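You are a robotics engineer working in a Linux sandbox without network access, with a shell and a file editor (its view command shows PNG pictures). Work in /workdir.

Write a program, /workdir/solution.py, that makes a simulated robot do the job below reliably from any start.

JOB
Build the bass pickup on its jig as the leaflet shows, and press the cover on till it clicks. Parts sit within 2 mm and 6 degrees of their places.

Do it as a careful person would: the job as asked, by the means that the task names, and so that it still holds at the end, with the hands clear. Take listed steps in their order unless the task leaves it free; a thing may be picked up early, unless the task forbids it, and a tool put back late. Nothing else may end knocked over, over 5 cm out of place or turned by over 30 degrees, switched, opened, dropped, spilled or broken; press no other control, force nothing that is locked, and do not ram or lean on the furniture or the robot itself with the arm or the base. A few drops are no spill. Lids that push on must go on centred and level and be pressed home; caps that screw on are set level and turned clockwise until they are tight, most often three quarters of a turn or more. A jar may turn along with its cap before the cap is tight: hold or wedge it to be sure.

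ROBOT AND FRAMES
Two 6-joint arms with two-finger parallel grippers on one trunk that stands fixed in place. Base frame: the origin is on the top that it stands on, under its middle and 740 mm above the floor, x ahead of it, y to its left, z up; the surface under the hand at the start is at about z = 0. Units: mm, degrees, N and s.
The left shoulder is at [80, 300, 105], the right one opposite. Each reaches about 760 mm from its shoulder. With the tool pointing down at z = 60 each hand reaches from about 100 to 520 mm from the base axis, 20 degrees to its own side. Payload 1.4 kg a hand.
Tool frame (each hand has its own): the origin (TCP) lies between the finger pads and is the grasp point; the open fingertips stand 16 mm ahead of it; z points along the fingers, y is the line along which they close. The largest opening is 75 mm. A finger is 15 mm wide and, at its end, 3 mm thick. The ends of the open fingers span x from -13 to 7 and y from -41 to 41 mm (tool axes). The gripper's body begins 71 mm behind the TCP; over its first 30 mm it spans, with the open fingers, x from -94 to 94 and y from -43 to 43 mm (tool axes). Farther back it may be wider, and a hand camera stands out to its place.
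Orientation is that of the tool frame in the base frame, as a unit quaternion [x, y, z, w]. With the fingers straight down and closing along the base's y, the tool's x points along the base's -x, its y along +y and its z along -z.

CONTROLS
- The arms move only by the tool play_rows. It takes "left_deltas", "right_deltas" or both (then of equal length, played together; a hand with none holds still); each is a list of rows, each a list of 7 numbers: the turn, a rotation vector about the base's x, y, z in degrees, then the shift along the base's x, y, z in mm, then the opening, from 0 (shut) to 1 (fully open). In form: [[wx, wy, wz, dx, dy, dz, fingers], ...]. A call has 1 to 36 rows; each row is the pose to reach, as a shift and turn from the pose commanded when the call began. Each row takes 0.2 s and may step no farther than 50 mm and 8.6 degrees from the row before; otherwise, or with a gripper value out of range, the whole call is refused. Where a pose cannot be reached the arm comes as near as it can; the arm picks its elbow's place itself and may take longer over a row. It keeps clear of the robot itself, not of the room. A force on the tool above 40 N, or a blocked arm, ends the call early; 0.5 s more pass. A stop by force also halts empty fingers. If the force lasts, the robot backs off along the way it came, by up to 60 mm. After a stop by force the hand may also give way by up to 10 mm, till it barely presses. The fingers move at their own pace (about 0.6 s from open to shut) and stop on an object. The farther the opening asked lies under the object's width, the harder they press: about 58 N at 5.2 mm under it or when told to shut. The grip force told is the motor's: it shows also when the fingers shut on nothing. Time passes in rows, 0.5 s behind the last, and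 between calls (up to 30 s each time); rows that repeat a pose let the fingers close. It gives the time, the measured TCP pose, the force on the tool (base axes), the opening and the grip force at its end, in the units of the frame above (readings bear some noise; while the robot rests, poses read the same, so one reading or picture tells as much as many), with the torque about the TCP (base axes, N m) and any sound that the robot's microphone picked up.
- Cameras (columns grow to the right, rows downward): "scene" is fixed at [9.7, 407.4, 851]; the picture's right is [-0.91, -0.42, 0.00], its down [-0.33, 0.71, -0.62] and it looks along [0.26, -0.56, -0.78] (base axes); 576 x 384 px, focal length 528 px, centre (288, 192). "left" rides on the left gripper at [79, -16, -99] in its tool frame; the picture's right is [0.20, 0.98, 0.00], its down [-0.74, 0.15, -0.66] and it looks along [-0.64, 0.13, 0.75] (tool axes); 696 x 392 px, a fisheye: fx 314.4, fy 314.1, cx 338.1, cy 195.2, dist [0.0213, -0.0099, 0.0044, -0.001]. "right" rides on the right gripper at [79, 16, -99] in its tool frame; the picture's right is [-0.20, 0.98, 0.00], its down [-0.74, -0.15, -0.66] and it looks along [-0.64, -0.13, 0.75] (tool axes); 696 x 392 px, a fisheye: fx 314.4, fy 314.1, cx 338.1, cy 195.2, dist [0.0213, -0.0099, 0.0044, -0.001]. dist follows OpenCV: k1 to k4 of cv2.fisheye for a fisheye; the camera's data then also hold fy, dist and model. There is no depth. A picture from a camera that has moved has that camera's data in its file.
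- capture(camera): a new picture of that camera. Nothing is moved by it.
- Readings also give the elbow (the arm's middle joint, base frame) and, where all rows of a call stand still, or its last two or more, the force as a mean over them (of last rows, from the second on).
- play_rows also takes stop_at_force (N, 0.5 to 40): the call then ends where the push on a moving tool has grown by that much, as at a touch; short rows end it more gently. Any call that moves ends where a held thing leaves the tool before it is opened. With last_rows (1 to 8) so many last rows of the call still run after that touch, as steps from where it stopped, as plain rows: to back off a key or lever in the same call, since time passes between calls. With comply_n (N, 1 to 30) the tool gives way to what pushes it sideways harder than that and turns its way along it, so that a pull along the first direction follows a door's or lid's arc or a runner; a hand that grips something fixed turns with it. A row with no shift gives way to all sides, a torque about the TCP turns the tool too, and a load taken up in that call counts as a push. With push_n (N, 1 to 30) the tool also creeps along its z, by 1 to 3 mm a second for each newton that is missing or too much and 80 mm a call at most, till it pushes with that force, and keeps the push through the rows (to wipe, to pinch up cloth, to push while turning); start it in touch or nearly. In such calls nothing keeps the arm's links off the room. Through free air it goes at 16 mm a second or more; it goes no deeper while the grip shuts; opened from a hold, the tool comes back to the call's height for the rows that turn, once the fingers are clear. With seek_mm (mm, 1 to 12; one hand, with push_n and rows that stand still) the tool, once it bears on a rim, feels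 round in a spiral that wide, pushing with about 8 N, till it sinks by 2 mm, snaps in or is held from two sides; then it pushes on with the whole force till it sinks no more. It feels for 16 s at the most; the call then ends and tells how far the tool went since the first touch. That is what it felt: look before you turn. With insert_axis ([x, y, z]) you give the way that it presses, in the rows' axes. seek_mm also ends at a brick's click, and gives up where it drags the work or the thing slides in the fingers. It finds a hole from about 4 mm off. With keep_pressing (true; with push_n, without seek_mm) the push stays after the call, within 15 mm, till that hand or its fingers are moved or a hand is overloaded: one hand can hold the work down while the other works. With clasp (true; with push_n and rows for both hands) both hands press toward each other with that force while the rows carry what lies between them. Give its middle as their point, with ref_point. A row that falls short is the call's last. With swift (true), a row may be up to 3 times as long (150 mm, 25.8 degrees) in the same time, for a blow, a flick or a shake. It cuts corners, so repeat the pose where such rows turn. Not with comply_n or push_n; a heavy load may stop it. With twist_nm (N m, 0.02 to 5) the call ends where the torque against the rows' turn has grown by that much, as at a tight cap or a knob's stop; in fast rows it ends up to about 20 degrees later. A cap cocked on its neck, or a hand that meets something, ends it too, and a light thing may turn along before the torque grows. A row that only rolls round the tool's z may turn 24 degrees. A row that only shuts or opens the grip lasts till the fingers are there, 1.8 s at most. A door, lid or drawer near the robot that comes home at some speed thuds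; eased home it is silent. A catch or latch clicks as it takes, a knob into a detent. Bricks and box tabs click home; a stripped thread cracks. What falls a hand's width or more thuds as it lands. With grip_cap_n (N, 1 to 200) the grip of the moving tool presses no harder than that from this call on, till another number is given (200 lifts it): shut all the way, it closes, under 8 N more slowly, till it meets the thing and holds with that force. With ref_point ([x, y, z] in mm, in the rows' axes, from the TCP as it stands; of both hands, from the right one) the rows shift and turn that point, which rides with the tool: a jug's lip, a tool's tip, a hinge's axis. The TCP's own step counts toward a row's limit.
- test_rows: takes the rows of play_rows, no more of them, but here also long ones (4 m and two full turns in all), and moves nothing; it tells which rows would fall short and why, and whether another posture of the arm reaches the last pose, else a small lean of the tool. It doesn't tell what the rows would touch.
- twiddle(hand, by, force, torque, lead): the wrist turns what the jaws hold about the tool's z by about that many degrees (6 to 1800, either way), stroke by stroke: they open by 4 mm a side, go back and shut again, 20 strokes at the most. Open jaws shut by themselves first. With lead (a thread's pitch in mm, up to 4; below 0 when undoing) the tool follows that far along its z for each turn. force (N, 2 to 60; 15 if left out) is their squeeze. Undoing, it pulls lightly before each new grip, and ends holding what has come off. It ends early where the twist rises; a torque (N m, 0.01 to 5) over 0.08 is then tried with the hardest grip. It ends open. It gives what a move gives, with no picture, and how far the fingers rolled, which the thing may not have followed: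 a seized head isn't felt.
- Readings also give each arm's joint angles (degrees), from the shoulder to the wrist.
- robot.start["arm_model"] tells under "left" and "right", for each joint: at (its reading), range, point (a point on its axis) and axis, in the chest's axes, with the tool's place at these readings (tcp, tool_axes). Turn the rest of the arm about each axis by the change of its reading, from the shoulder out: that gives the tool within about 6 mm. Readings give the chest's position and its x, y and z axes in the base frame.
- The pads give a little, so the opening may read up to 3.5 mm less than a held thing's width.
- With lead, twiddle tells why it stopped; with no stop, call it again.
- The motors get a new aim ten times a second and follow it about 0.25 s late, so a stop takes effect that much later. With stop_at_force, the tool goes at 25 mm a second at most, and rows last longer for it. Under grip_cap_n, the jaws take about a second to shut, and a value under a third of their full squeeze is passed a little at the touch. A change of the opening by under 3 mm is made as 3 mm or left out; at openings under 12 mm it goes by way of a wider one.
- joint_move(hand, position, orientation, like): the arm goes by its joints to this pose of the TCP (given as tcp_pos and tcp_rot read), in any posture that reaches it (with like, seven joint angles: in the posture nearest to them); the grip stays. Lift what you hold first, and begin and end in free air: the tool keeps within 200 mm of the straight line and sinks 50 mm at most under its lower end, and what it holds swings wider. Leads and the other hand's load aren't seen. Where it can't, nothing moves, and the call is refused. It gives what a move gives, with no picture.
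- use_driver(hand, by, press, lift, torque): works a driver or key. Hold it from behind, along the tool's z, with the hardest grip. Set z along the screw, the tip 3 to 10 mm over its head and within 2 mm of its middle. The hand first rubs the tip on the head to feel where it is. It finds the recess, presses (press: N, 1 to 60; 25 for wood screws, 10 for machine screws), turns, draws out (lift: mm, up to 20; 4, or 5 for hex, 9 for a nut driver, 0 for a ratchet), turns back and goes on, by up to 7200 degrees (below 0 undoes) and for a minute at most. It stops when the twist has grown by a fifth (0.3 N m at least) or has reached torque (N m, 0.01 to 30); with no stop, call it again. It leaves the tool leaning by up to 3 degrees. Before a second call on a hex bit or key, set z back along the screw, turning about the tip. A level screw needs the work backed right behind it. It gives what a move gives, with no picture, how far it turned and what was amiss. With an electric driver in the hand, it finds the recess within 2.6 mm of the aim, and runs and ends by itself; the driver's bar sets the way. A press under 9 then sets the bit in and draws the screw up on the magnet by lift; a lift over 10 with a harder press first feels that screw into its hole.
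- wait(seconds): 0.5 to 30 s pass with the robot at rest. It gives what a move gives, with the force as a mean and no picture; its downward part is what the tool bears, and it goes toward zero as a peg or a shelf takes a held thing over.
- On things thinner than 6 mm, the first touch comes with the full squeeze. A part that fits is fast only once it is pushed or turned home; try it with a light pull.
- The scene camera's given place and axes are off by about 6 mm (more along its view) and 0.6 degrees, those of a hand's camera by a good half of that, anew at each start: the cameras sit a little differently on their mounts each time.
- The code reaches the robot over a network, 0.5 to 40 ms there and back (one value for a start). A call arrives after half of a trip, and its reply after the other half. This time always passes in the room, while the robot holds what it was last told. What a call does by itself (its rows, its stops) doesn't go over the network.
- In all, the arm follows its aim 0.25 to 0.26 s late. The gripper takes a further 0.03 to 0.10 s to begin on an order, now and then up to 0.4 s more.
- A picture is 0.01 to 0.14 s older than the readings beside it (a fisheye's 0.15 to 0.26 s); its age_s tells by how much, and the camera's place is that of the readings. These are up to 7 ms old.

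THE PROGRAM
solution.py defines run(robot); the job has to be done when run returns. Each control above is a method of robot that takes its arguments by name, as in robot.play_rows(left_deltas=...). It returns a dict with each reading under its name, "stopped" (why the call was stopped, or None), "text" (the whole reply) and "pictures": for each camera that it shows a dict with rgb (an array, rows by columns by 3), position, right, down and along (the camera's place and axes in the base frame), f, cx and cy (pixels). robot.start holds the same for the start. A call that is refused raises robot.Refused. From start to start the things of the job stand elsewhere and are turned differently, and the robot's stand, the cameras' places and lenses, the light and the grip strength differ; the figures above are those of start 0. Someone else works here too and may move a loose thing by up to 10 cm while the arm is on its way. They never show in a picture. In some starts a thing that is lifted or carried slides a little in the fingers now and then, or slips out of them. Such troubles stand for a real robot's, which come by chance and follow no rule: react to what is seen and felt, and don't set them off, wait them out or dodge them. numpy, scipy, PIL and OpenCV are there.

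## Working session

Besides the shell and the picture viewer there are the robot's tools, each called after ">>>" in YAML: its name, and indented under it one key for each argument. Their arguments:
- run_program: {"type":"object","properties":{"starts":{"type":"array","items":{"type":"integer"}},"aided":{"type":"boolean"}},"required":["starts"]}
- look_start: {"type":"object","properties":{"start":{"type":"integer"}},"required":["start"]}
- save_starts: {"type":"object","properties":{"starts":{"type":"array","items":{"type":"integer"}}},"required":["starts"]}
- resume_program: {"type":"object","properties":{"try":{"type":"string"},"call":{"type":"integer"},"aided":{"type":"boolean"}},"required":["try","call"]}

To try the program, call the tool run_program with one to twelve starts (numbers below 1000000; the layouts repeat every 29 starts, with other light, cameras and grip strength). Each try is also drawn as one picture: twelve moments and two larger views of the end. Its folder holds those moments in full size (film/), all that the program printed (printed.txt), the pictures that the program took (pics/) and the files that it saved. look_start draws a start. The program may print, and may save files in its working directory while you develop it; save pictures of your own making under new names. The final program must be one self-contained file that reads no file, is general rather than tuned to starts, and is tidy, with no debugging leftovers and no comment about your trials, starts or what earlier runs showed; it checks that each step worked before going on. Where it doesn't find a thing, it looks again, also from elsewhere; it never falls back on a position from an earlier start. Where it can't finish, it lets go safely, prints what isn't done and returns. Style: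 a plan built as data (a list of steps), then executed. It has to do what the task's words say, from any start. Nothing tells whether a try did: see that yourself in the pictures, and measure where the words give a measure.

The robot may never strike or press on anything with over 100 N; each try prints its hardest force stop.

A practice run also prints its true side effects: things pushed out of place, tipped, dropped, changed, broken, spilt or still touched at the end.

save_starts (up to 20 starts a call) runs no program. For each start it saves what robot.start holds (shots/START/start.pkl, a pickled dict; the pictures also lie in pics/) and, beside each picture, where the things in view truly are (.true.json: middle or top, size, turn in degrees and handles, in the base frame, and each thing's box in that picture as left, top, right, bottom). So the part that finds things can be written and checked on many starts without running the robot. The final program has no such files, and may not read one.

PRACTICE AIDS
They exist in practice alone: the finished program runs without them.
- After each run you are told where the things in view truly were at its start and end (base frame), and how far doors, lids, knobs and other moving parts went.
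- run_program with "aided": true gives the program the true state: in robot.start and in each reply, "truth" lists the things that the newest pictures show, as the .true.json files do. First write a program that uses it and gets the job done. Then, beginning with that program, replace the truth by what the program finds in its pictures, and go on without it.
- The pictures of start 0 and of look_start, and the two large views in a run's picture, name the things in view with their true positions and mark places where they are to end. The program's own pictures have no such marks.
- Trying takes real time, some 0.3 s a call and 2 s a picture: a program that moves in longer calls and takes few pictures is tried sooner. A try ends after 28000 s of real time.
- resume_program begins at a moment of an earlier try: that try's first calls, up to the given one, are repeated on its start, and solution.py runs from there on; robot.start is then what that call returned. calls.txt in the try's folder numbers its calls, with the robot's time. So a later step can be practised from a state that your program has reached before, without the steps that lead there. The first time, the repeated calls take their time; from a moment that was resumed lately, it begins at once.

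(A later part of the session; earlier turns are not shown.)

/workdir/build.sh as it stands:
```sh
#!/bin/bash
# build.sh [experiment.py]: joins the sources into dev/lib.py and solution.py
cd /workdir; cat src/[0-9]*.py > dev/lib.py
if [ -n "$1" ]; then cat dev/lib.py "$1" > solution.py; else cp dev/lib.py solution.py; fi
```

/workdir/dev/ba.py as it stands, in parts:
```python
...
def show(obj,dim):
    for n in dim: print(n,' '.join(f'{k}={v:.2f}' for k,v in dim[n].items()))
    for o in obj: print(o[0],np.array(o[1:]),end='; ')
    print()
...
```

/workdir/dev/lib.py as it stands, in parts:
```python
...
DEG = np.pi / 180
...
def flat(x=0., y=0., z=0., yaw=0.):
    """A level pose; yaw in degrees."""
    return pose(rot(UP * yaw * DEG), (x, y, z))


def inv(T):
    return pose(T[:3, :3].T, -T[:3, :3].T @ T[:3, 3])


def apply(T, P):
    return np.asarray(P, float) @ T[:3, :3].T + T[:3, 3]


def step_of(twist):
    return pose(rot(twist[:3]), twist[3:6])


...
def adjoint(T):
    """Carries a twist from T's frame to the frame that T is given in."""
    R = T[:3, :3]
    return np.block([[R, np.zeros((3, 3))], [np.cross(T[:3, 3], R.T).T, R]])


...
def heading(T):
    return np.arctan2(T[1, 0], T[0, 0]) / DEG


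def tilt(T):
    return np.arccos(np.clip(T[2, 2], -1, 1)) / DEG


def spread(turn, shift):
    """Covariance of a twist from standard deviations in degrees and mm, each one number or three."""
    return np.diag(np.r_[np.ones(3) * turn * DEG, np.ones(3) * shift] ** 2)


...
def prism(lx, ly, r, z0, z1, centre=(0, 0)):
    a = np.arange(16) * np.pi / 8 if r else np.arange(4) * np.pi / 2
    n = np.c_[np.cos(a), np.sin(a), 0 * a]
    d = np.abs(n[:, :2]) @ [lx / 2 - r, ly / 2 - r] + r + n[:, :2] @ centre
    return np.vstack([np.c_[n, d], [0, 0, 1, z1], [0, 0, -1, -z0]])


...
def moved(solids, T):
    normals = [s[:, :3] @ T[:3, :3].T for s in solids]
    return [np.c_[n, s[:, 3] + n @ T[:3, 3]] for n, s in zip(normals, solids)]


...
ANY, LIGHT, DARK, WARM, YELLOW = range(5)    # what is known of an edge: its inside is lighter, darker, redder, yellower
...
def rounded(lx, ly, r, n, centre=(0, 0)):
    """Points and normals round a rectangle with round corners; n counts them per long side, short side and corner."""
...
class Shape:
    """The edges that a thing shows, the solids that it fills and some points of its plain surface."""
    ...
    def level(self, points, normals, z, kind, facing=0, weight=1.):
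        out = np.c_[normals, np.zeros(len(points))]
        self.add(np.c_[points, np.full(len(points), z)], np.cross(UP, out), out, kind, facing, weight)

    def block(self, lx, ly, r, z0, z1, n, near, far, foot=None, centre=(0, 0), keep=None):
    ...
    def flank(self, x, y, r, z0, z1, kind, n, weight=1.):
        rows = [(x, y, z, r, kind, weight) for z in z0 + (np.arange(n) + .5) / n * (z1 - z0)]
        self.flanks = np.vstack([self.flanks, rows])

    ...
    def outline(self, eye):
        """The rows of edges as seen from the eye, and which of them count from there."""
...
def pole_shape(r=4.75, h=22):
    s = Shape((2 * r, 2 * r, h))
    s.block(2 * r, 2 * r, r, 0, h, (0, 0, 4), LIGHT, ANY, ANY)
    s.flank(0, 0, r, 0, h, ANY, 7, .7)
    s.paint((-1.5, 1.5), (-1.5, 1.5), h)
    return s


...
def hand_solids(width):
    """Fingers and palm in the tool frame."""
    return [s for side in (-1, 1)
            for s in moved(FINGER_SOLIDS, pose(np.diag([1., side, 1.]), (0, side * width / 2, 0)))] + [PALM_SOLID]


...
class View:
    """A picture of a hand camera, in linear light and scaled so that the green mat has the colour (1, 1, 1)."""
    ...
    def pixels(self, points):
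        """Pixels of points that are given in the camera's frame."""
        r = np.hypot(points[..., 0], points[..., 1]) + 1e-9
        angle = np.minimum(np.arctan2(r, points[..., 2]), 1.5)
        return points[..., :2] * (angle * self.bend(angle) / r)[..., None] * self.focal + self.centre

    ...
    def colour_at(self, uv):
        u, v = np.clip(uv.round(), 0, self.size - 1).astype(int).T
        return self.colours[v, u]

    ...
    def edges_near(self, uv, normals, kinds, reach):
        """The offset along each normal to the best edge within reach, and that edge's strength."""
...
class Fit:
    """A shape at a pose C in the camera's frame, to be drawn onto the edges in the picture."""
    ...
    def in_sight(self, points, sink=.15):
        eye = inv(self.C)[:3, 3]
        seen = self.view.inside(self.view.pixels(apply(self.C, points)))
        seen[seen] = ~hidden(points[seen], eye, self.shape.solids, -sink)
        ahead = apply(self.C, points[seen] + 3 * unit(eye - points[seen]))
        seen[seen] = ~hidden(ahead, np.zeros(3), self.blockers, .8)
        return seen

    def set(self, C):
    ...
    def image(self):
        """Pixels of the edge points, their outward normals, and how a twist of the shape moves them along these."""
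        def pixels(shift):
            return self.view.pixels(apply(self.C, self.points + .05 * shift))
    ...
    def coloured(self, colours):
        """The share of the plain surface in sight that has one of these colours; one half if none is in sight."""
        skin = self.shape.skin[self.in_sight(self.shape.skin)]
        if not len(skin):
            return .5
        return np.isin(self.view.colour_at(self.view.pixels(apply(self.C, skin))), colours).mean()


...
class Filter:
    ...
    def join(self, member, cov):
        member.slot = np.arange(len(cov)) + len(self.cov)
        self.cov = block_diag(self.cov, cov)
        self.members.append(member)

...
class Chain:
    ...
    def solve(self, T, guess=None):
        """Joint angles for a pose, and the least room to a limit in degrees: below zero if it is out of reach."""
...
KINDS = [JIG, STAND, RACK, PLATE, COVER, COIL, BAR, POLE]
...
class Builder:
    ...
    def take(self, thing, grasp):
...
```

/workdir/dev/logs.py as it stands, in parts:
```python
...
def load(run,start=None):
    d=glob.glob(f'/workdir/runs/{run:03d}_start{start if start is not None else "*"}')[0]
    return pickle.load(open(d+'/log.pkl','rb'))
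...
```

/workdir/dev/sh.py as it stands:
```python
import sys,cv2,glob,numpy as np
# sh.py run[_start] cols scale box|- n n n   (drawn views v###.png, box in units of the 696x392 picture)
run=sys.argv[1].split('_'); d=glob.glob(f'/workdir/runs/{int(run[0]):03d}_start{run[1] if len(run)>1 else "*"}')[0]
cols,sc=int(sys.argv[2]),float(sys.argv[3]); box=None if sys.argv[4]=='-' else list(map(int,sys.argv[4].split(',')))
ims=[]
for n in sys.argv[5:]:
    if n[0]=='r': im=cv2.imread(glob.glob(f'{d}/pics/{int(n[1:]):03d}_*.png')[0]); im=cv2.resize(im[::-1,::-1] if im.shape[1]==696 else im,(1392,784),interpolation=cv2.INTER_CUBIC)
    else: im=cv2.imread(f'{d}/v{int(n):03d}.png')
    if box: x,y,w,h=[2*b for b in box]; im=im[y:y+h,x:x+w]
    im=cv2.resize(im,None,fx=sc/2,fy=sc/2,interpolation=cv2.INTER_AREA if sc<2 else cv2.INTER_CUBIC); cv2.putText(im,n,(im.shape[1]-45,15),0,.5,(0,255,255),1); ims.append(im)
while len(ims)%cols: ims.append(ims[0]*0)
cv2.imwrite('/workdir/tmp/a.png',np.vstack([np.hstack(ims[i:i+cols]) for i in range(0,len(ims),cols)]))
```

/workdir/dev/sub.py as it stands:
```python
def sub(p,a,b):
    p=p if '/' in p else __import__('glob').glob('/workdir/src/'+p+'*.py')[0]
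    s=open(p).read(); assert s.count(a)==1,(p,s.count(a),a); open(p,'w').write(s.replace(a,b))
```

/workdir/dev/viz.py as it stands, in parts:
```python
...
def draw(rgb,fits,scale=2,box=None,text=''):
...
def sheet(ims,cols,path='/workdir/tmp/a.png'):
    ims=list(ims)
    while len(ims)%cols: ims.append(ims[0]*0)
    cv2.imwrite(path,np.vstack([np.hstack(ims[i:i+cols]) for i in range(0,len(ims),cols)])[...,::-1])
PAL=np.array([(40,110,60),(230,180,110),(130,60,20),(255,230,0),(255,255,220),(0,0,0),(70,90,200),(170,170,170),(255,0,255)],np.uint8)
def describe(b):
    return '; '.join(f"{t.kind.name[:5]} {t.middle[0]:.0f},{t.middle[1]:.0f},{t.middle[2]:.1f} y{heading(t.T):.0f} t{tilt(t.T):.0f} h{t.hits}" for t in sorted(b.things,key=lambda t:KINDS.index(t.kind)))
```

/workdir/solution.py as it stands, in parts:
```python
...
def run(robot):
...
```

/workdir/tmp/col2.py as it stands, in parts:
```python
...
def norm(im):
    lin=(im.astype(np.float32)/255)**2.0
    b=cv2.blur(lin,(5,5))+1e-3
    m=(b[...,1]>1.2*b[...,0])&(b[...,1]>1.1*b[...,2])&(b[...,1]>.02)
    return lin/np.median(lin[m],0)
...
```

View /workdir/runs/011_start32/film.png

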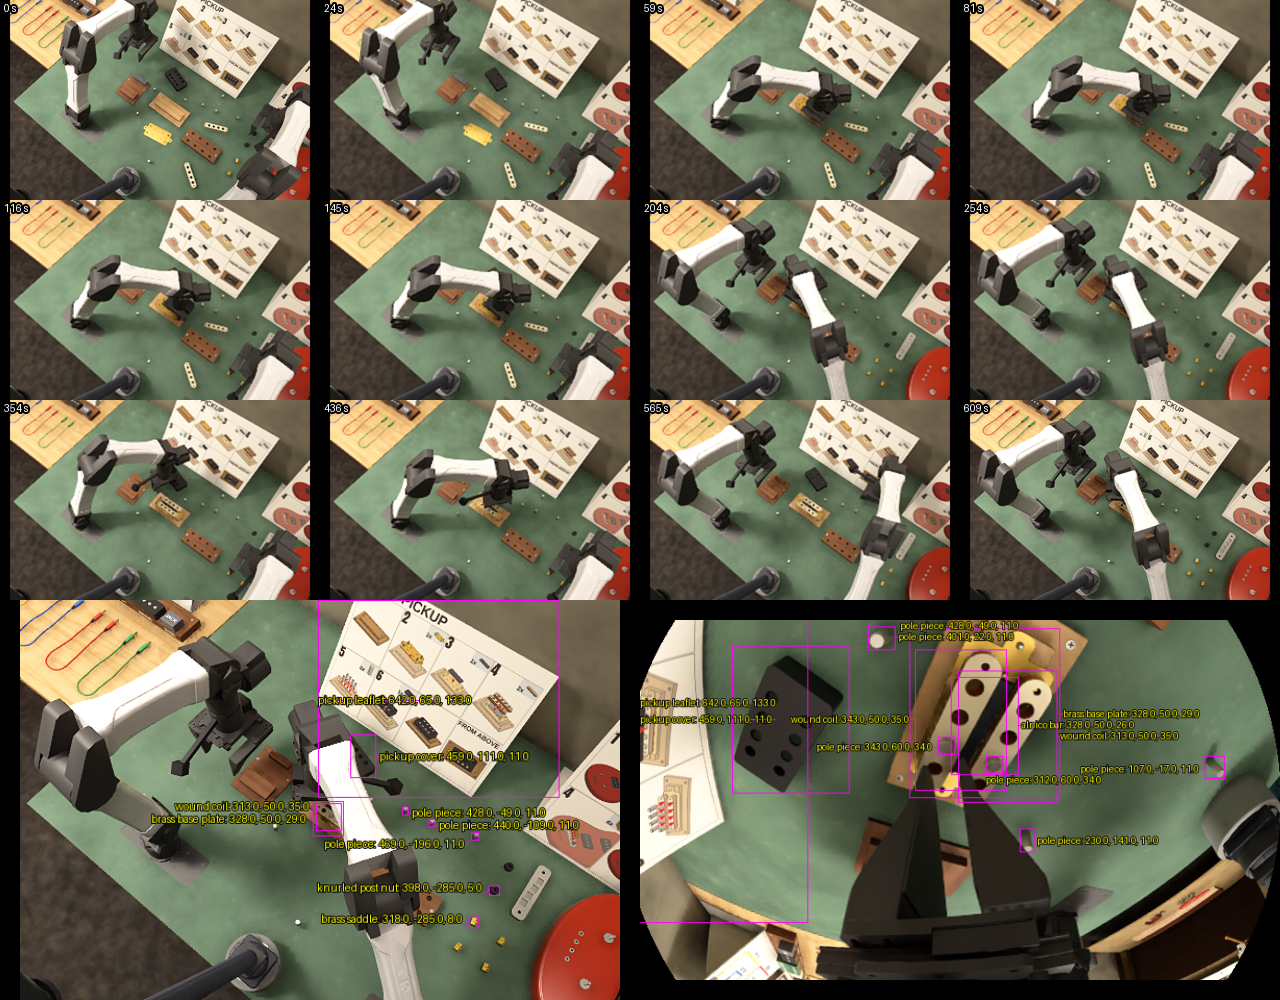

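```bash
cd /workdir; cat > tmp/a.py <<'E'
import sys,pickle; sys.path.insert(0,'dev')
from xp import *
for c in ('c44','c178','c338','c547'):
    d=pickle.load(open(f'runs/011_start32/{c}.pkl','rb')); print(c,describe(d['bench']))
S=pickle.load(open('runs/011_start32/shots.pkl','rb'))
for s in S: print(s['n'],s['side'][0],sum(t[1]=='pole piece' for t in s['things']),end=' | ')
E
python3 tmp/a.py; python3 dev/sh.py 11 1 2 - r3
```

```text
Traceback (most recent call last):
  File "/workdir/tmp/a.py", line 4, in <module>
    d=pickle.load(open(f'runs/011_start32/{c}.pkl','rb')); print(c,describe(d['bench']))
                                                                   ~~~~~~~~^^^^^^^^^^^^
  File "/workdir/dev/viz.py", line 19, in describe
    return '; '.join(f"{t.kind.name[:5]} {t.middle[0]:.0f},{t.middle[1]:.0f},{t.middle[2]:.1f} y{heading(t.T):.0f} t{tilt(t.T):.0f} h{t.hits}" for t in sorted(b.things,key=lambda t:KINDS.index(t.kind)))
                                                                                                                                                        ~~~~~~^^^^^^^^^^^^^^^^^^^^^^^^^^^^^^^^^^^^^^^^^^^
  File "/workdir/dev/viz.py", line 19, in <lambda>
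    return '; '.join(f"{t.kind.name[:5]} {t.middle[0]:.0f},{t.middle[1]:.0f},{t.middle[2]:.1f} y{heading(t.T):.0f} t{tilt(t.T):.0f} h{t.hits}" for t in sorted(b.things,key=lambda t:KINDS.index(t.kind)))
                                                                                                                                                                                     ~~~~~~~~~~~^^^^^^^^
ValueError: Kind(name='pole piece', shape=<lib.Shape object at 0x7f69564f6a50>, colours=(7, 4, 6), fixed=False, tip=14, entry=19.5, force=30) is not in list
```

View /workdir/tmp/a.png

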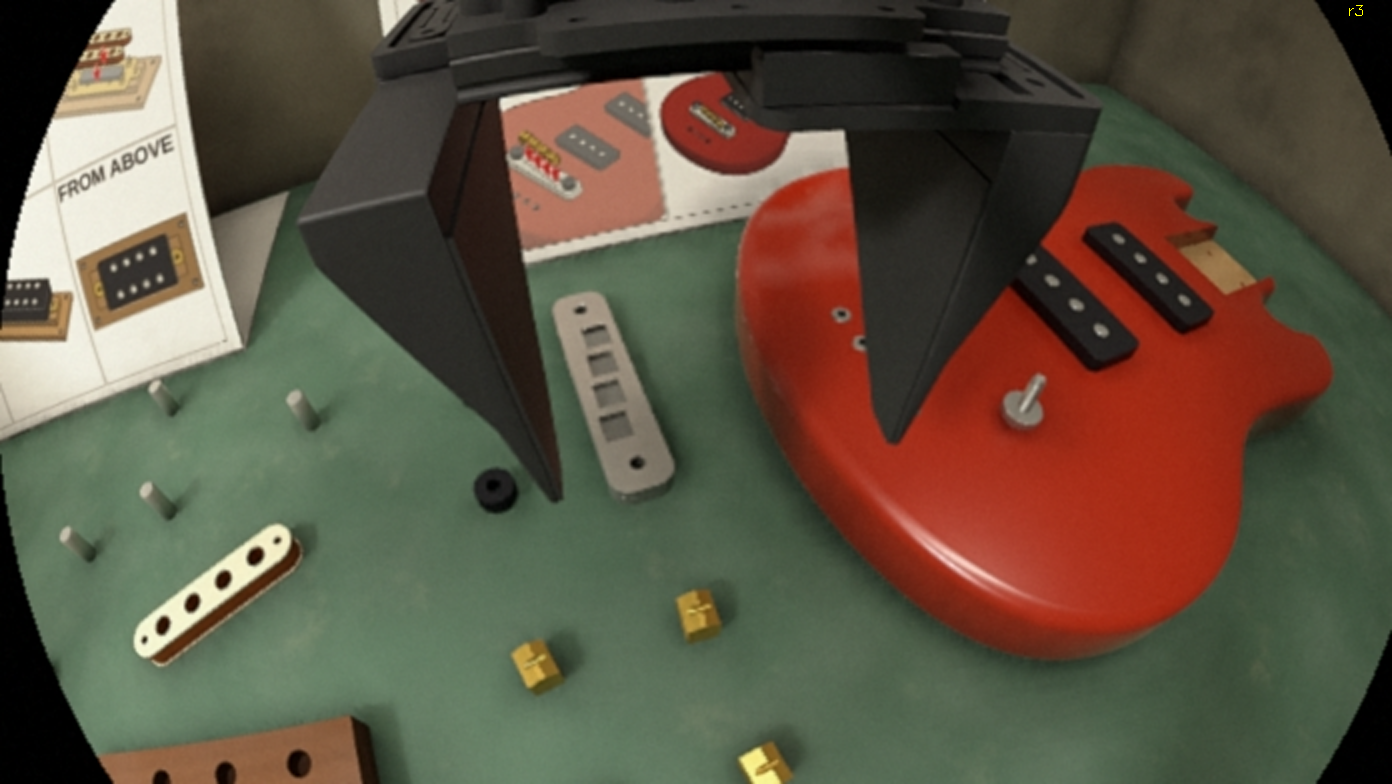

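```bash
cd /workdir; cat > tmp/a.py <<'E'
import sys,pickle; sys.path.insert(0,'dev')
from xp import *
S=pickle.load(open('runs/011_start32/shots.pkl','rb'))
prev=None
for s in S:
    P=[(t[0],t[2][:2,3].round(),round(tilt(t[2]))) for t in s['things'] if t[1]=='pole piece' and not t[3] and not t[4]]
    k=[p[0] for p in P]
    if k!=prev: print(s['n'],s['side'][0],' '.join(f'{p[1][0]:.0f},{p[1][1]:.0f}/{p[2]}' for p in P))
    prev=k
E
python3 tmp/a.py
```

```text
1 r 425,-26/0
3 r 423,-24/0 435,-17/0 446,-82/0 474,-177/0 638,-343/90
5 r 418,-34/0 423,-29/0 437,-91/0 470,-181/0 642,-343/90 389,37/0
7 r 420,-32/0 420,-32/0 434,-92/0 467,-179/0 641,-340/90 391,39/0 215,154/0
9 r 419,-32/0 419,-32/0 432,-92/0 465,-179/0 638,-339/90 390,39/0 215,154/0 346,171/0
11 r 419,-33/0 419,-32/0 433,-92/0 464,-179/0 638,-339/90 390,39/0 215,154/0 346,171/0 96,-9/0
13 r 419,-32/0 418,-32/0 432,-92/0 464,-179/0 638,-339/90 390,39/0 215,155/0 346,171/0 95,-8/0 400,-263/90
19 l 419,-32/0 418,-32/0 432,-92/0 464,-179/0 638,-339/90 390,39/0 215,155/0 346,171/0 96,-7/0 400,-263/90 506,-76/0
23 l 418,-32/0 418,-32/0 432,-92/0 463,-179/0 637,-338/90 389,39/0 215,155/0 346,171/0 400,-263/90 506,-77/0
25 l 418,-32/0 418,-32/0 432,-92/0 463,-178/0 638,-338/90 389,39/0 215,155/0 346,171/0 400,-263/90 506,-76/0 95,-8/0
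27 l 418,-32/0 418,-32/0 432,-92/0 464,-178/0 638,-338/90 389,39/0 346,171/0 400,-263/90 506,-76/0 95,-8/0
30 l 418,-32/0 418,-32/0 432,-92/0 464,-178/0 389,39/0 346,171/0 506,-76/0
168 r 419,-32/0 418,-32/0 389,39/0 346,171/0 506,-76/0
186 r 346,171/0 506,-76/0
328 l 506,-76/0
541 r 
```

```bash
cd /workdir; ls runs/011_start32/v*.png | xargs -n1 basename | tr '\n' ' '; python3 dev/sh.py 11 2 1.3 - 27 30 168 186
```

```text
v001.png v003.png v005.png v007.png v009.png v011.png v013.png v015.png v017.png v019.png v021.png v023.png v025.png v027.png v030.png v036.png v039.png v041.png v044.png v049.png v069.png v073.png v075.png v081.png v084.png v086.png v089.png v097.png v122.png v141.png v150.png v154.png v157.png v165.png v168.png v170.png v178.png v186.png v212.png v238.png v258.png v262.png v264.png v272.png v275.png v277.png v285.png v292.png v313.png v317.png v320.png v325.png v328.png v330.png v338.png v342.png v366.png v390.png v411.png v436.png v459.png v479.png v501.png v518.png v522.png v525.png v538.png v541.png v544.png v547.png v555.png v570.png v574.png 
```

View /workdir/tmp/a.png

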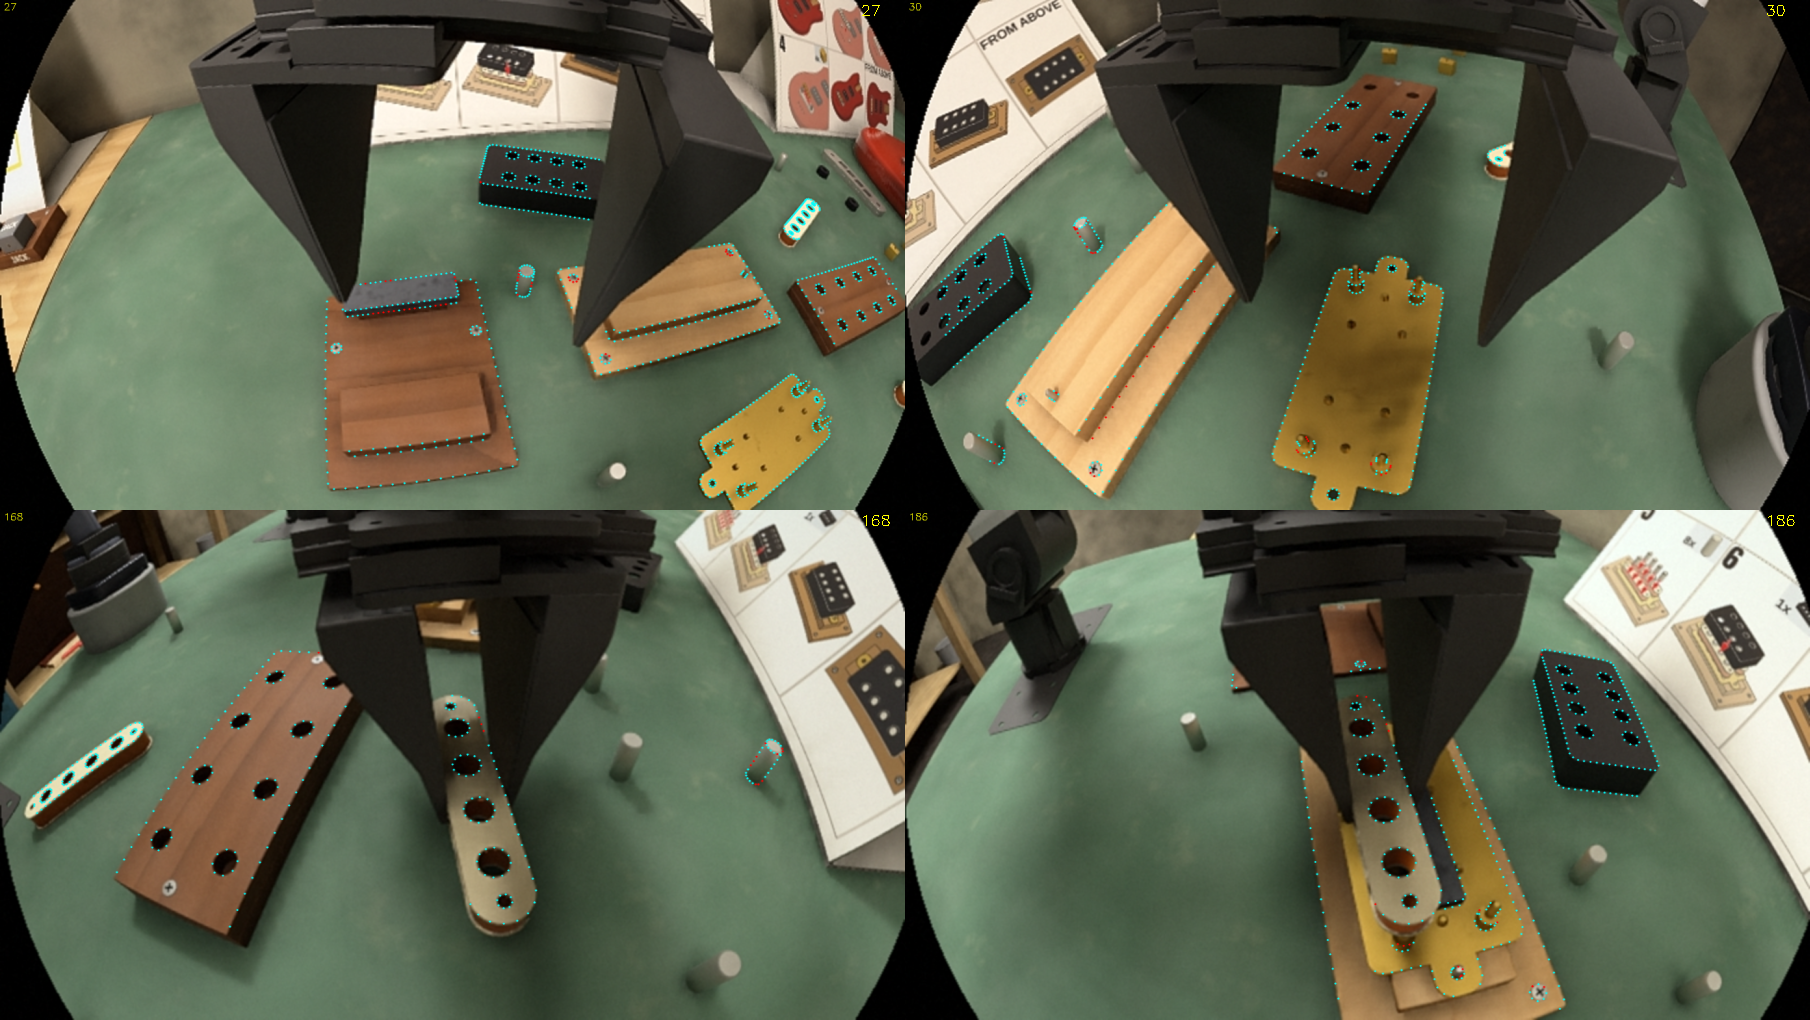

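```bash
cd /workdir; cat > tmp/a.py <<'E'
import sys,pickle; sys.path.insert(0,'dev')
from xp import *
S=pickle.load(open('runs/011_start32/shots.pkl','rb'))
P=[(418,-32),(432,-92),(463,-179),(389,39),(215,155),(346,171),(506,-76),(95,-8)]
K={k.name:k for k in KINDS}
ims=[]
for s in S[:50:2]:
    v=View(s['pic']); out=[]
    for i,p in enumerate(P):
        C=inv(s['camera'])@flat(*p)
        if C[2,3]<0: continue
        bl=moved(hand_solids(s['width']+1),inv(s['mount']))
        for t in s['things']:
            if t[1]!='pole piece': bl+=moved(K[t[1]].shape.solids,(inv(s['mount']) if t[3] else inv(s['camera']))@t[2])
        f=Fit(v,POLE.shape,C,bl)
        if f.exposed<.5 or np.linalg.norm(C[:3,3])>400: continue
        f.run(spread(.1,(2.5,2.5,.5)) if s['n']>8 else spread(.1,(6,6,1)))
        sk=POLE.shape.skin; uv=v.pixels(apply(f.C,sk)); c=v.colour_at(uv)
        u=uv.mean(0).round().astype(int); l=np.log(v.light[u[1],u[0]]+.02)
        out.append(f"{i}:d{np.linalg.norm(C[:3,3]):.0f} s{f.share:.2f} c{''.join(map(str,c))}")
        if f.share<.62 or f.coloured(POLE.colours)<.5:
            c=v.pixels(apply(f.C,UP*11)).astype(int); im=draw(s['pic']['rgb'],[f],3)[::-1,::-1]; x,y=np.clip(c*3-80,0,(696*3-160,392*3-160))
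            cl=cv2.resize(PAL[v.colours],None,fx=3,fy=3,interpolation=0)
            ims.append(np.hstack([im[y:y+160,x:x+160][::-1,::-1],cl[y:y+160,x:x+160][::-1,::-1]]))
    print(s['n'],' | '.join(out))
sheet(ims[:24],4)
E
python3 tmp/a.py
```

```text
1 0:d349 s0.91 c7777 | 1:d315 s0.92 c7777 | 2:d288 s0.87 c7777 | 6:d358 s0.86 c7777
5 0:d308 s0.82 c7777 | 1:d283 s0.75 c7777 | 2:d276 s0.73 c7777 | 3:d346 s0.98 c7777
9 0:d368 s0.94 c7777 | 1:d374 s0.82 c7777 | 4:d347 s0.89 c7777 | 7:d245 s0.70 c6666
13 2:d365 s0.84 c7777
17 5:d281 s0.77 c7777
21 0:d308 s0.90 c7777 | 1:d347 s0.77 c7777 | 3:d266 s0.72 c7777 | 5:d243 s0.60 c7777 | 6:d382 s0.89 c7777
25 3:d389 s0.78 c7777 | 4:d247 s0.53 c7777 | 7:d308 s0.65 c7777
30 3:d281 s0.82 c7777 | 7:d215 s0.68 c7777
39 0:d306 s0.93 c7777 | 3:d257 s0.82 c7777 | 7:d187 s0.70 c7777
44 3:d195 s0.74 c7777 | 7:d287 s0.77 c7777
69 3:d189 s0.78 c5777 | 7:d283 s0.80 c7777
75 4:d259 s0.75 c7777 | 5:d225 s0.75 c7777
84 4:d247 s0.68 c7777 | 5:d211 s0.66 c7777
89 3:d197 s0.55 c7777 | 6:d331 s0.83 c7777 | 7:d288 s0.83 c7777
122 3:d196 s0.72 c7777 | 6:d331 s0.71 c7777 | 7:d286 s0.77 c7777
150 3:d193 s0.79 c7777 | 6:d329 s0.74 c7777 | 7:d285 s0.80 c7777
157 1:d214 s0.69 c7777 | 2:d188 s0.43 c7777 | 6:d248 s0.80 c7777
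168 1:d185 s0.63 c7777 | 2:d155 s0.53 c7777 | 6:d223 s0.89 c7777
178 0:d211 s0.53 c7777 | 3:d201 s0.64 c7777 | 4:d245 s0.71 c7677
212 0:d208 s0.59 c7777 | 3:d198 s0.58 c7777 | 4:d243 s0.75 c7677
258 0:d200 s0.42 c7777 | 3:d190 s0.67 c7777 | 4:d236 s0.84 c7777
264 7:d276 s0.77 c6666
275 7:d250 s0.88 c6676
285 3:d188 s0.49 c7777 | 4:d256 s0.83 c6666 | 5:d250 s0.76 c7777
313 0:d182 s0.42 c7777 | 3:d176 s0.49 c7777 | 4:d247 s0.83 c6676 | 5:d242 s0.92 c7777
```

View /workdir/tmp/a.png

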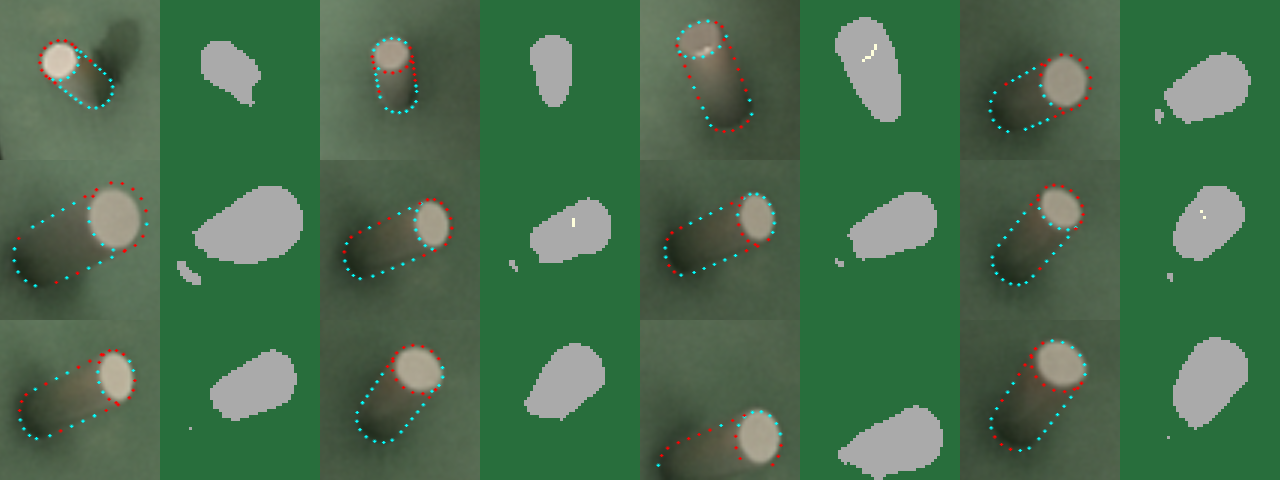

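```bash
cd /workdir; python3 dev/sh.py 11 3 4 260,150,150,130 r328 r330 r338 r541 r544 r547 || ls runs/011_start32/pics | head -80
```

```text
000_left.json
000_left.png
000_right.json
000_right.png
000_scene.json
000_scene.png
001_right.json
001_right.png
003_right.json
003_right.png
006_right.json
006_right.png
008_right.json
008_right.png
011_right.json
011_right.png
013_right.json
013_right.png
016_right.json
016_right.png
018_left.json
018_left.png
021_left.json
021_left.png
023_left.json
023_left.png
026_left.json
026_left.png
028_left.json
028_left.png
031_left.json
031_left.png
033_left.json
033_left.png
037_left.json
037_left.png
044_left.json
044_left.png
048_left.json
048_left.png
050_left.json
050_left.png
054_left.json
054_left.png
059_left.json
059_left.png
083_left.json
083_left.png
088_left.json
088_left.png
090_left.json
090_left.png
097_left.json
097_left.png
101_left.json
101_left.png
103_left.json
103_left.png
107_left.json
107_left.png
116_left.json
116_left.png
144_left.json
144_left.png
166_left.json
166_left.png
176_left.json
176_left.png
180_left.json
180_left.png
184_right.json
184_right.png
193_right.json
193_right.png
196_right.json
196_right.png
199_right.json
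199_right.png
207_right.json
207_right.pngTraceback (most recent call last):
  File "/workdir/dev/sh.py", line 7, in <module>
    if n[0]=='r': im=cv2.imread(glob.glob(f'{d}/pics/{int(n[1:]):03d}_*.png')[0]); im=cv2.resize(im[::-1,::-1] if im.shape[1]==696 else im,(1392,784),interpolation=cv2.INTER_CUBIC)
                                ~~~~~~~~~~~~~~~~~~~~~~~~~~~~~~~~~~~~~~~~~~~~~^^^
IndexError: list index out of range
```

View /workdir/tmp/a.png

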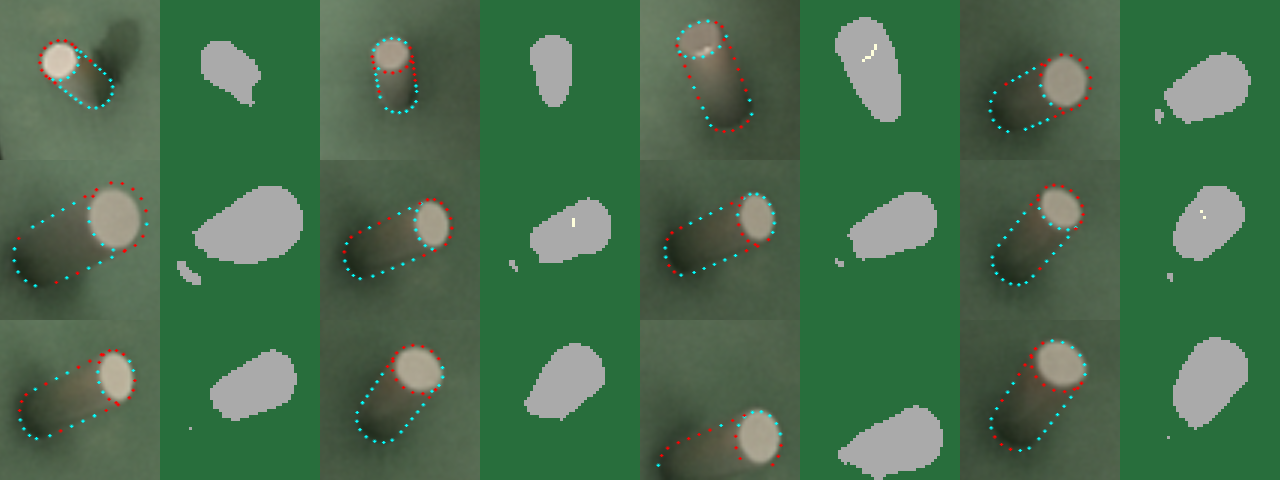

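```bash
cd /workdir; python3 - <<'E'
import sys; sys.path.insert(0,'dev')
from sub import sub
sub('dev/sh.py',"im=cv2.imread(glob.glob(f'{d}/pics/{int(n[1:]):03d}_*.png')[0]);","im=np.ascontiguousarray(next(s for s in pickle.load(open(d+'/shots.pkl','rb')) if s['n']==int(n[1:]))['pic']['rgb'][...,::-1]).astype(np.uint8);")
sub('dev/sh.py',"import sys,cv2,","import pickle,sys,cv2,")
E
python3 dev/sh.py 11 4 4 300,160,110,120 r325 r328 r330 r338 r538 r541 r544 r547
```

```text
(no output)
```

View /workdir/tmp/a.png

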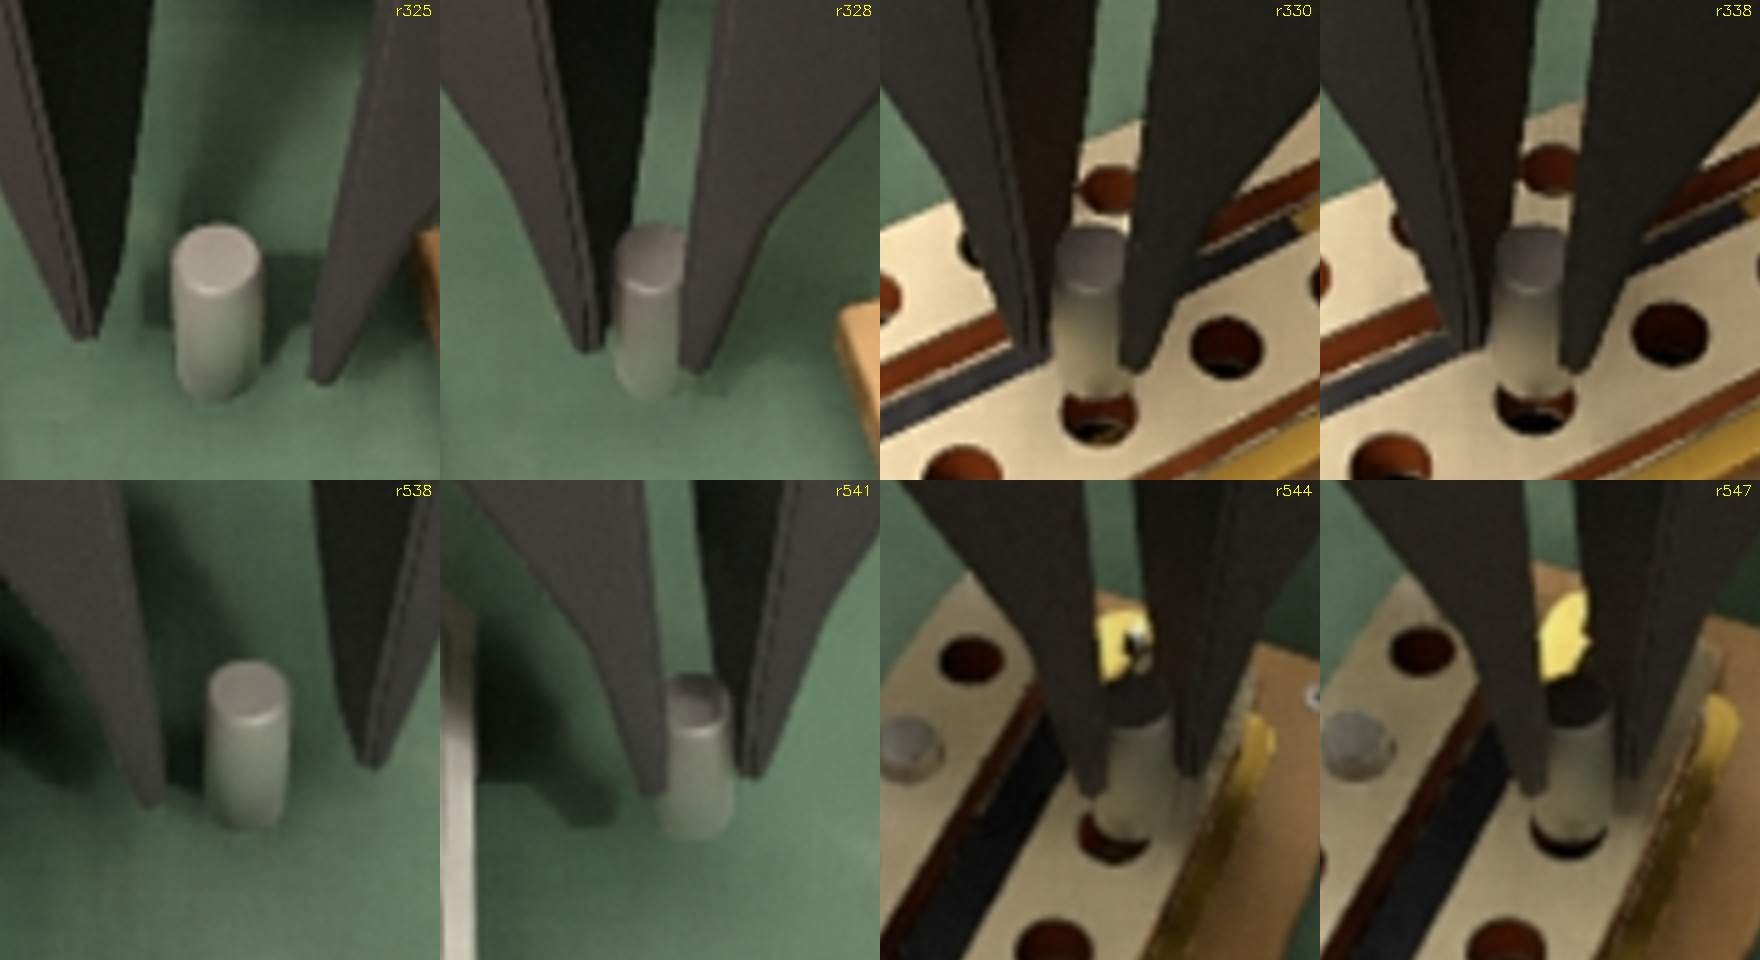

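```bash
cd /workdir; python3 - <<'E'
import sys; sys.path.insert(0,'dev')
from sub import sub
sub('20','''def pole_shape(r=4.75, h=22):
    s = Shape((2 * r, 2 * r, h))
    s.block(2 * r, 2 * r, r, 0, h, (0, 0, 4), LIGHT, ANY, ANY)
    s.flank(0, 0, r, 0, h, ANY, 7, .7)
''','''def pole_shape(r=4.75, h=22, near=4.3, far=4.5, foot=4.5):
    s = Shape((2 * r, 2 * r, h))
    for radius, z, kind, facing, weight in ((near, h, LIGHT, 1, .7), (far, h, ANY, -1, 1), (foot, 0, ANY, 1, .5)):
        s.level(*rounded(2 * radius, 2 * radius, radius, (0, 0, 4)), z, kind, facing, weight)
    s.solids.append(prism(2 * r, 2 * r, r, 0, h))
    s.flank(0, 0, r, 1, h - 1, ANY, 7, .7)
''')
E
./build.sh; cat > dev/ba2.py <<'E'
# bundle adjustment of the dimensions on run 011 (layout 3)
import sys,pickle,inspect; sys.path.insert(0,'/workdir/dev')
from viz import *
import lib
B={n:getattr(lib,n+'_shape') for n in 'jig rack stand plate bar coil pole cover'.split()}
DIM={n:{k:float(p.default) for k,p in inspect.signature(f).parameters.items()} for n,f in B.items()}
for n in DIM: print(n,list(DIM[n]))
S=pickle.load(open('/workdir/runs/011_start32/shots.pkl','rb'))
# name, x,y,z,yaw, first, last, sigma xy, sigma z
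O=[('jig',328,50,0,90,0,999,.01,0),('rack',283,-135,0,90,0,999,3,0),('stand',310.5,235,0,0,0,999,3,0),('plate',215,24,0,99,0,39,.3,0),('bar',358,235,15,90,0,84,.3,2),
 ('coil',382,-147,0,113,0,165,.3,0),('coil',164,-171,0,55,0,272,.3,0),('cover',459,111,0,70,0,999,.3,0),
 ('plate',328,50,20.5,90,75,999,.5,3),('bar',328,50,23,90,317,999,.5,3),('coil',313,50,29,90,262,999,.5,3),('coil',343,50,29,90,320,999,.5,3),
 ('pole',360,155,0,0,0,325,.3,0),('pole',514,-95,0,0,0,538,.3,0),('pole',312.5,59.5,23,0,525,999,.5,3)]+[('pole',x,y,0,0,0,999,.3,0) for x,y in [(428,-49),(469,-196),(230,141),(401,22),(107,-17),(440,-109)]]
obj=[np.array(o[1:5],float) for o in O]; K={k.name:k for k in KINDS}
V=[]
for s in S:
    if s['n']<9: continue
    J=next(t[2] for t in s['things'] if t[1]=='jig'); J=flat(*J[:2,3],0,heading(J))
    v=View(s['pic']); v.T=flat(328,50,0,90)@inv(J)@s['camera']; v.n=s['n']; v.bleed=0
    v.block=moved(hand_solids(s['width']+2),inv(s['mount']))
    for t in s['things']:
        if t[3]: v.block+=moved([x+(0,0,0,1.5) for x in K[t[1]].shape.solids],inv(s['mount'])@t[2])
    V.append(v)
keys=[(n,k) for n in DIM for k in DIM[n]]; D0={n:dict(d) for n,d in DIM.items()}; nx=len(keys)+4*len(O)
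for it,reach in enumerate((5,4,4,3,3,2,2,2,1.5,1.5,1.5)):
    sh={n:B[n](**DIM[n]) for n in B}; pert={(n,k):B[n](**{**DIM[n],k:DIM[n][k]+.01}) for n,k in keys}
    HH=np.zeros((nx,nx)); bb=np.zeros(nx); store=[]; res={}
    for v in V:
        C0=inv(v.T); here=[i for i,o in enumerate(O) if o[5]<=v.n<=o[6]]; rows=[]
        sol={i:moved(sh[O[i][0]].solids,C0@flat(*obj[i])) for i in here}
        for i in here:
            n=O[i][0]; C=C0@flat(*obj[i])
            if C[2,3]<0 or np.linalg.norm(C[:3,3])>360: continue
            near=[j for j in here if j!=i and np.linalg.norm(obj[j][:2]-obj[i][:2])<170]
            f=Fit(v,sh[n],C,v.block+[x for j in near for x in sol[j]])
            if len(f.points)<10: continue
            eye=inv(C)[:3,3]; R,cnt=sh[n].outline(eye); idx=np.flatnonzero(cnt)[f.in_sight(R[cnt,:3])]
            uv,nn,J=f.image(); off,st=v.edges_near(uv,nn,f.kinds,reach); g=J[:,3:]
            Jx=np.zeros((len(uv),nx)); c=len(keys)+4*i
            Jx[:,c:c+3]=g@flat(*obj[i])[:3,:3].T; Jx[:,c+3]=J[:,2]*DEG
            for j,(m,k) in enumerate(keys):
                if m==n: Jx[:,j]=np.sum((pert[m,k].outline(eye)[0][idx,:3]-R[idx,:3])*g,1)/.01
            rows.append((np.c_[J@adjoint(inv(C)),np.take([0,1,-1,1,0],f.kinds)],Jx,off,f.weights*st**2/(st**2+9),np.full(len(uv),i)))
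        Jc,Jx,off,w0,who=[np.concatenate(a) for a in zip(*rows)]
        P=np.diag([1e2]*3+[1e-2]*3+[16]); x=np.zeros(7)
        for _ in range(6):
            w=w0/(1+((off-Jc@x)/(.3*reach))**2)/.6**2; A=np.linalg.inv(Jc.T*w@Jc+P); x=A@(Jc.T@(w*off))
        Bm=Jc.T*w@Jx; bc=Jc.T@(w*off); store.append((v,A,Bm,bc)); v.bleed=x[6]
        if it>1: HH+=Jx.T*w@Jx-Bm.T@A@Bm; bb+=Jx.T@(w*off)-Bm.T@A@bc
        for i in set(who): res.setdefault(i,[]).append(np.mean(np.abs(off-Jc@x)[who==i]<.8))
    pw=np.full(nx,1.); pb=np.zeros(nx)
    for j,(n,k) in enumerate(keys): pb[j]=D0[n][k]-DIM[n][k]
    for i,o in enumerate(O):
        c=len(keys)+4*i; pw[c:c+4]=10/o[7]**2,10/o[7]**2,1/max(o[8],.001)**2,1e6 if o[0] in('pole','jig') else .1; pb[c:c+4]=pw[c:c+4]*(np.array(o[1:5])-obj[i])
    x=np.linalg.solve(HH+np.diag(pw),bb+pb)
    for j,(n,k) in enumerate(keys): DIM[n][k]+=x[j]
    for i in range(len(O)): obj[i]+=x[len(keys)+4*i:][:4]
    for v,A,Bm,bc in store: v.T=inv(step_of(A@(bc-Bm@x))@inv(v.T))
    print(reach,np.abs(x).max().round(2),np.mean([v.bleed for v in V]).round(2),flush=True)
for n in DIM: print(n,' '.join(f'{k}={v:.2f}' for k,v in DIM[n].items()))
for i,o in enumerate(O): print(o[0],obj[i],round(np.mean(res.get(i,[0])),2))
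E
time python3 dev/ba2.py | tail -42
```

```text
pole ['r', 'h', 'near', 'far', 'foot']
cover ['lx', 'ly', 'r', 'h', 'inner', 'outer', 'row', 'hole']
5 0.0 -0.14
4 0.0 -0.14
4 2.23 -0.15
3 1.77 0.01
3 0.95 0.03
2 0.26 0.01
2 0.35 0.01
2 0.33 0.01
1.5 0.33 0.01
1.5 0.33 0.01
1.5 0.33 0.01
jig lx=159.05 ly=79.06 h=8.52 pad_x=127.02 pad_y=40.82 top=19.22 screw_x=70.93 screw_y=31.14
rack lx=149.58 ly=63.57 h=15.97
stand lx=124.43 ly=99.41 h=4.91 block_x=-27.50 block_lx=35.41 block_ly=75.47 top=16.86
plate lx=101.67 ly=55.52 r=5.28 h=2.31 ears=127.82 ear_y=15.83 hole_x=56.48 post_x=40.86 post_y=14.98 seat=9.18
bar lx=69.72 ly=18.65 h=5.98
coil lx=94.79 ly=18.96 h=11.96 inner=9.49 outer=28.46 r=4.95 end=40.95 end_r=2.14
pole r=4.74 h=22.21 near=4.05 far=4.05 foot=4.50
cover lx=101.86 ly=55.34 r=5.40 h=21.66 inner=9.49 outer=28.45 row=14.97 hole=5.43
jig [328.  50.  -0.  90.] 0.89
rack [ 283.12 -140.     -0.     89.99] 1.0
stand [310.62 235.08  -0.     0.01] 0.95
plate [215.14  24.03  -0.    99.25] 0.91
bar [358.09 235.04  15.35  89.97] 0.84
coil [ 381.85 -147.18    0.    113.26] 0.99
coil [ 164.09 -171.26   -0.     54.55] 1.0
cover [459.22 111.25   0.    69.79] 0.99
plate [327.99  50.1   20.26  89.9 ] 0.89
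bar [327.95  50.03  22.34  91.6 ] 0.63
coil [312.78  50.19  29.41  90.01] 0.97
coil [342.74  49.97  29.23  89.99] 0.99
pole [360.31 154.98   0.    -0.  ] 0.83
pole [514.06 -95.2   -0.    -0.  ] 0.69
pole [312.55  59.5   23.01  -0.  ] 0.58
pole [427.81 -49.13  -0.    -0.  ] 0.82
pole [ 469.01 -195.92    0.      0.  ] 0.9
pole [230.02 141.21   0.    -0.  ] 0.92
pole [400.86  21.87  -0.     0.  ] 0.78
pole [107.16 -17.26  -0.     0.  ] 0.85
pole [ 439.77 -108.7     0.     -0.  ] 0.88
real	0m19.124s
user	0m33.068s
sys	0m0.419s
```

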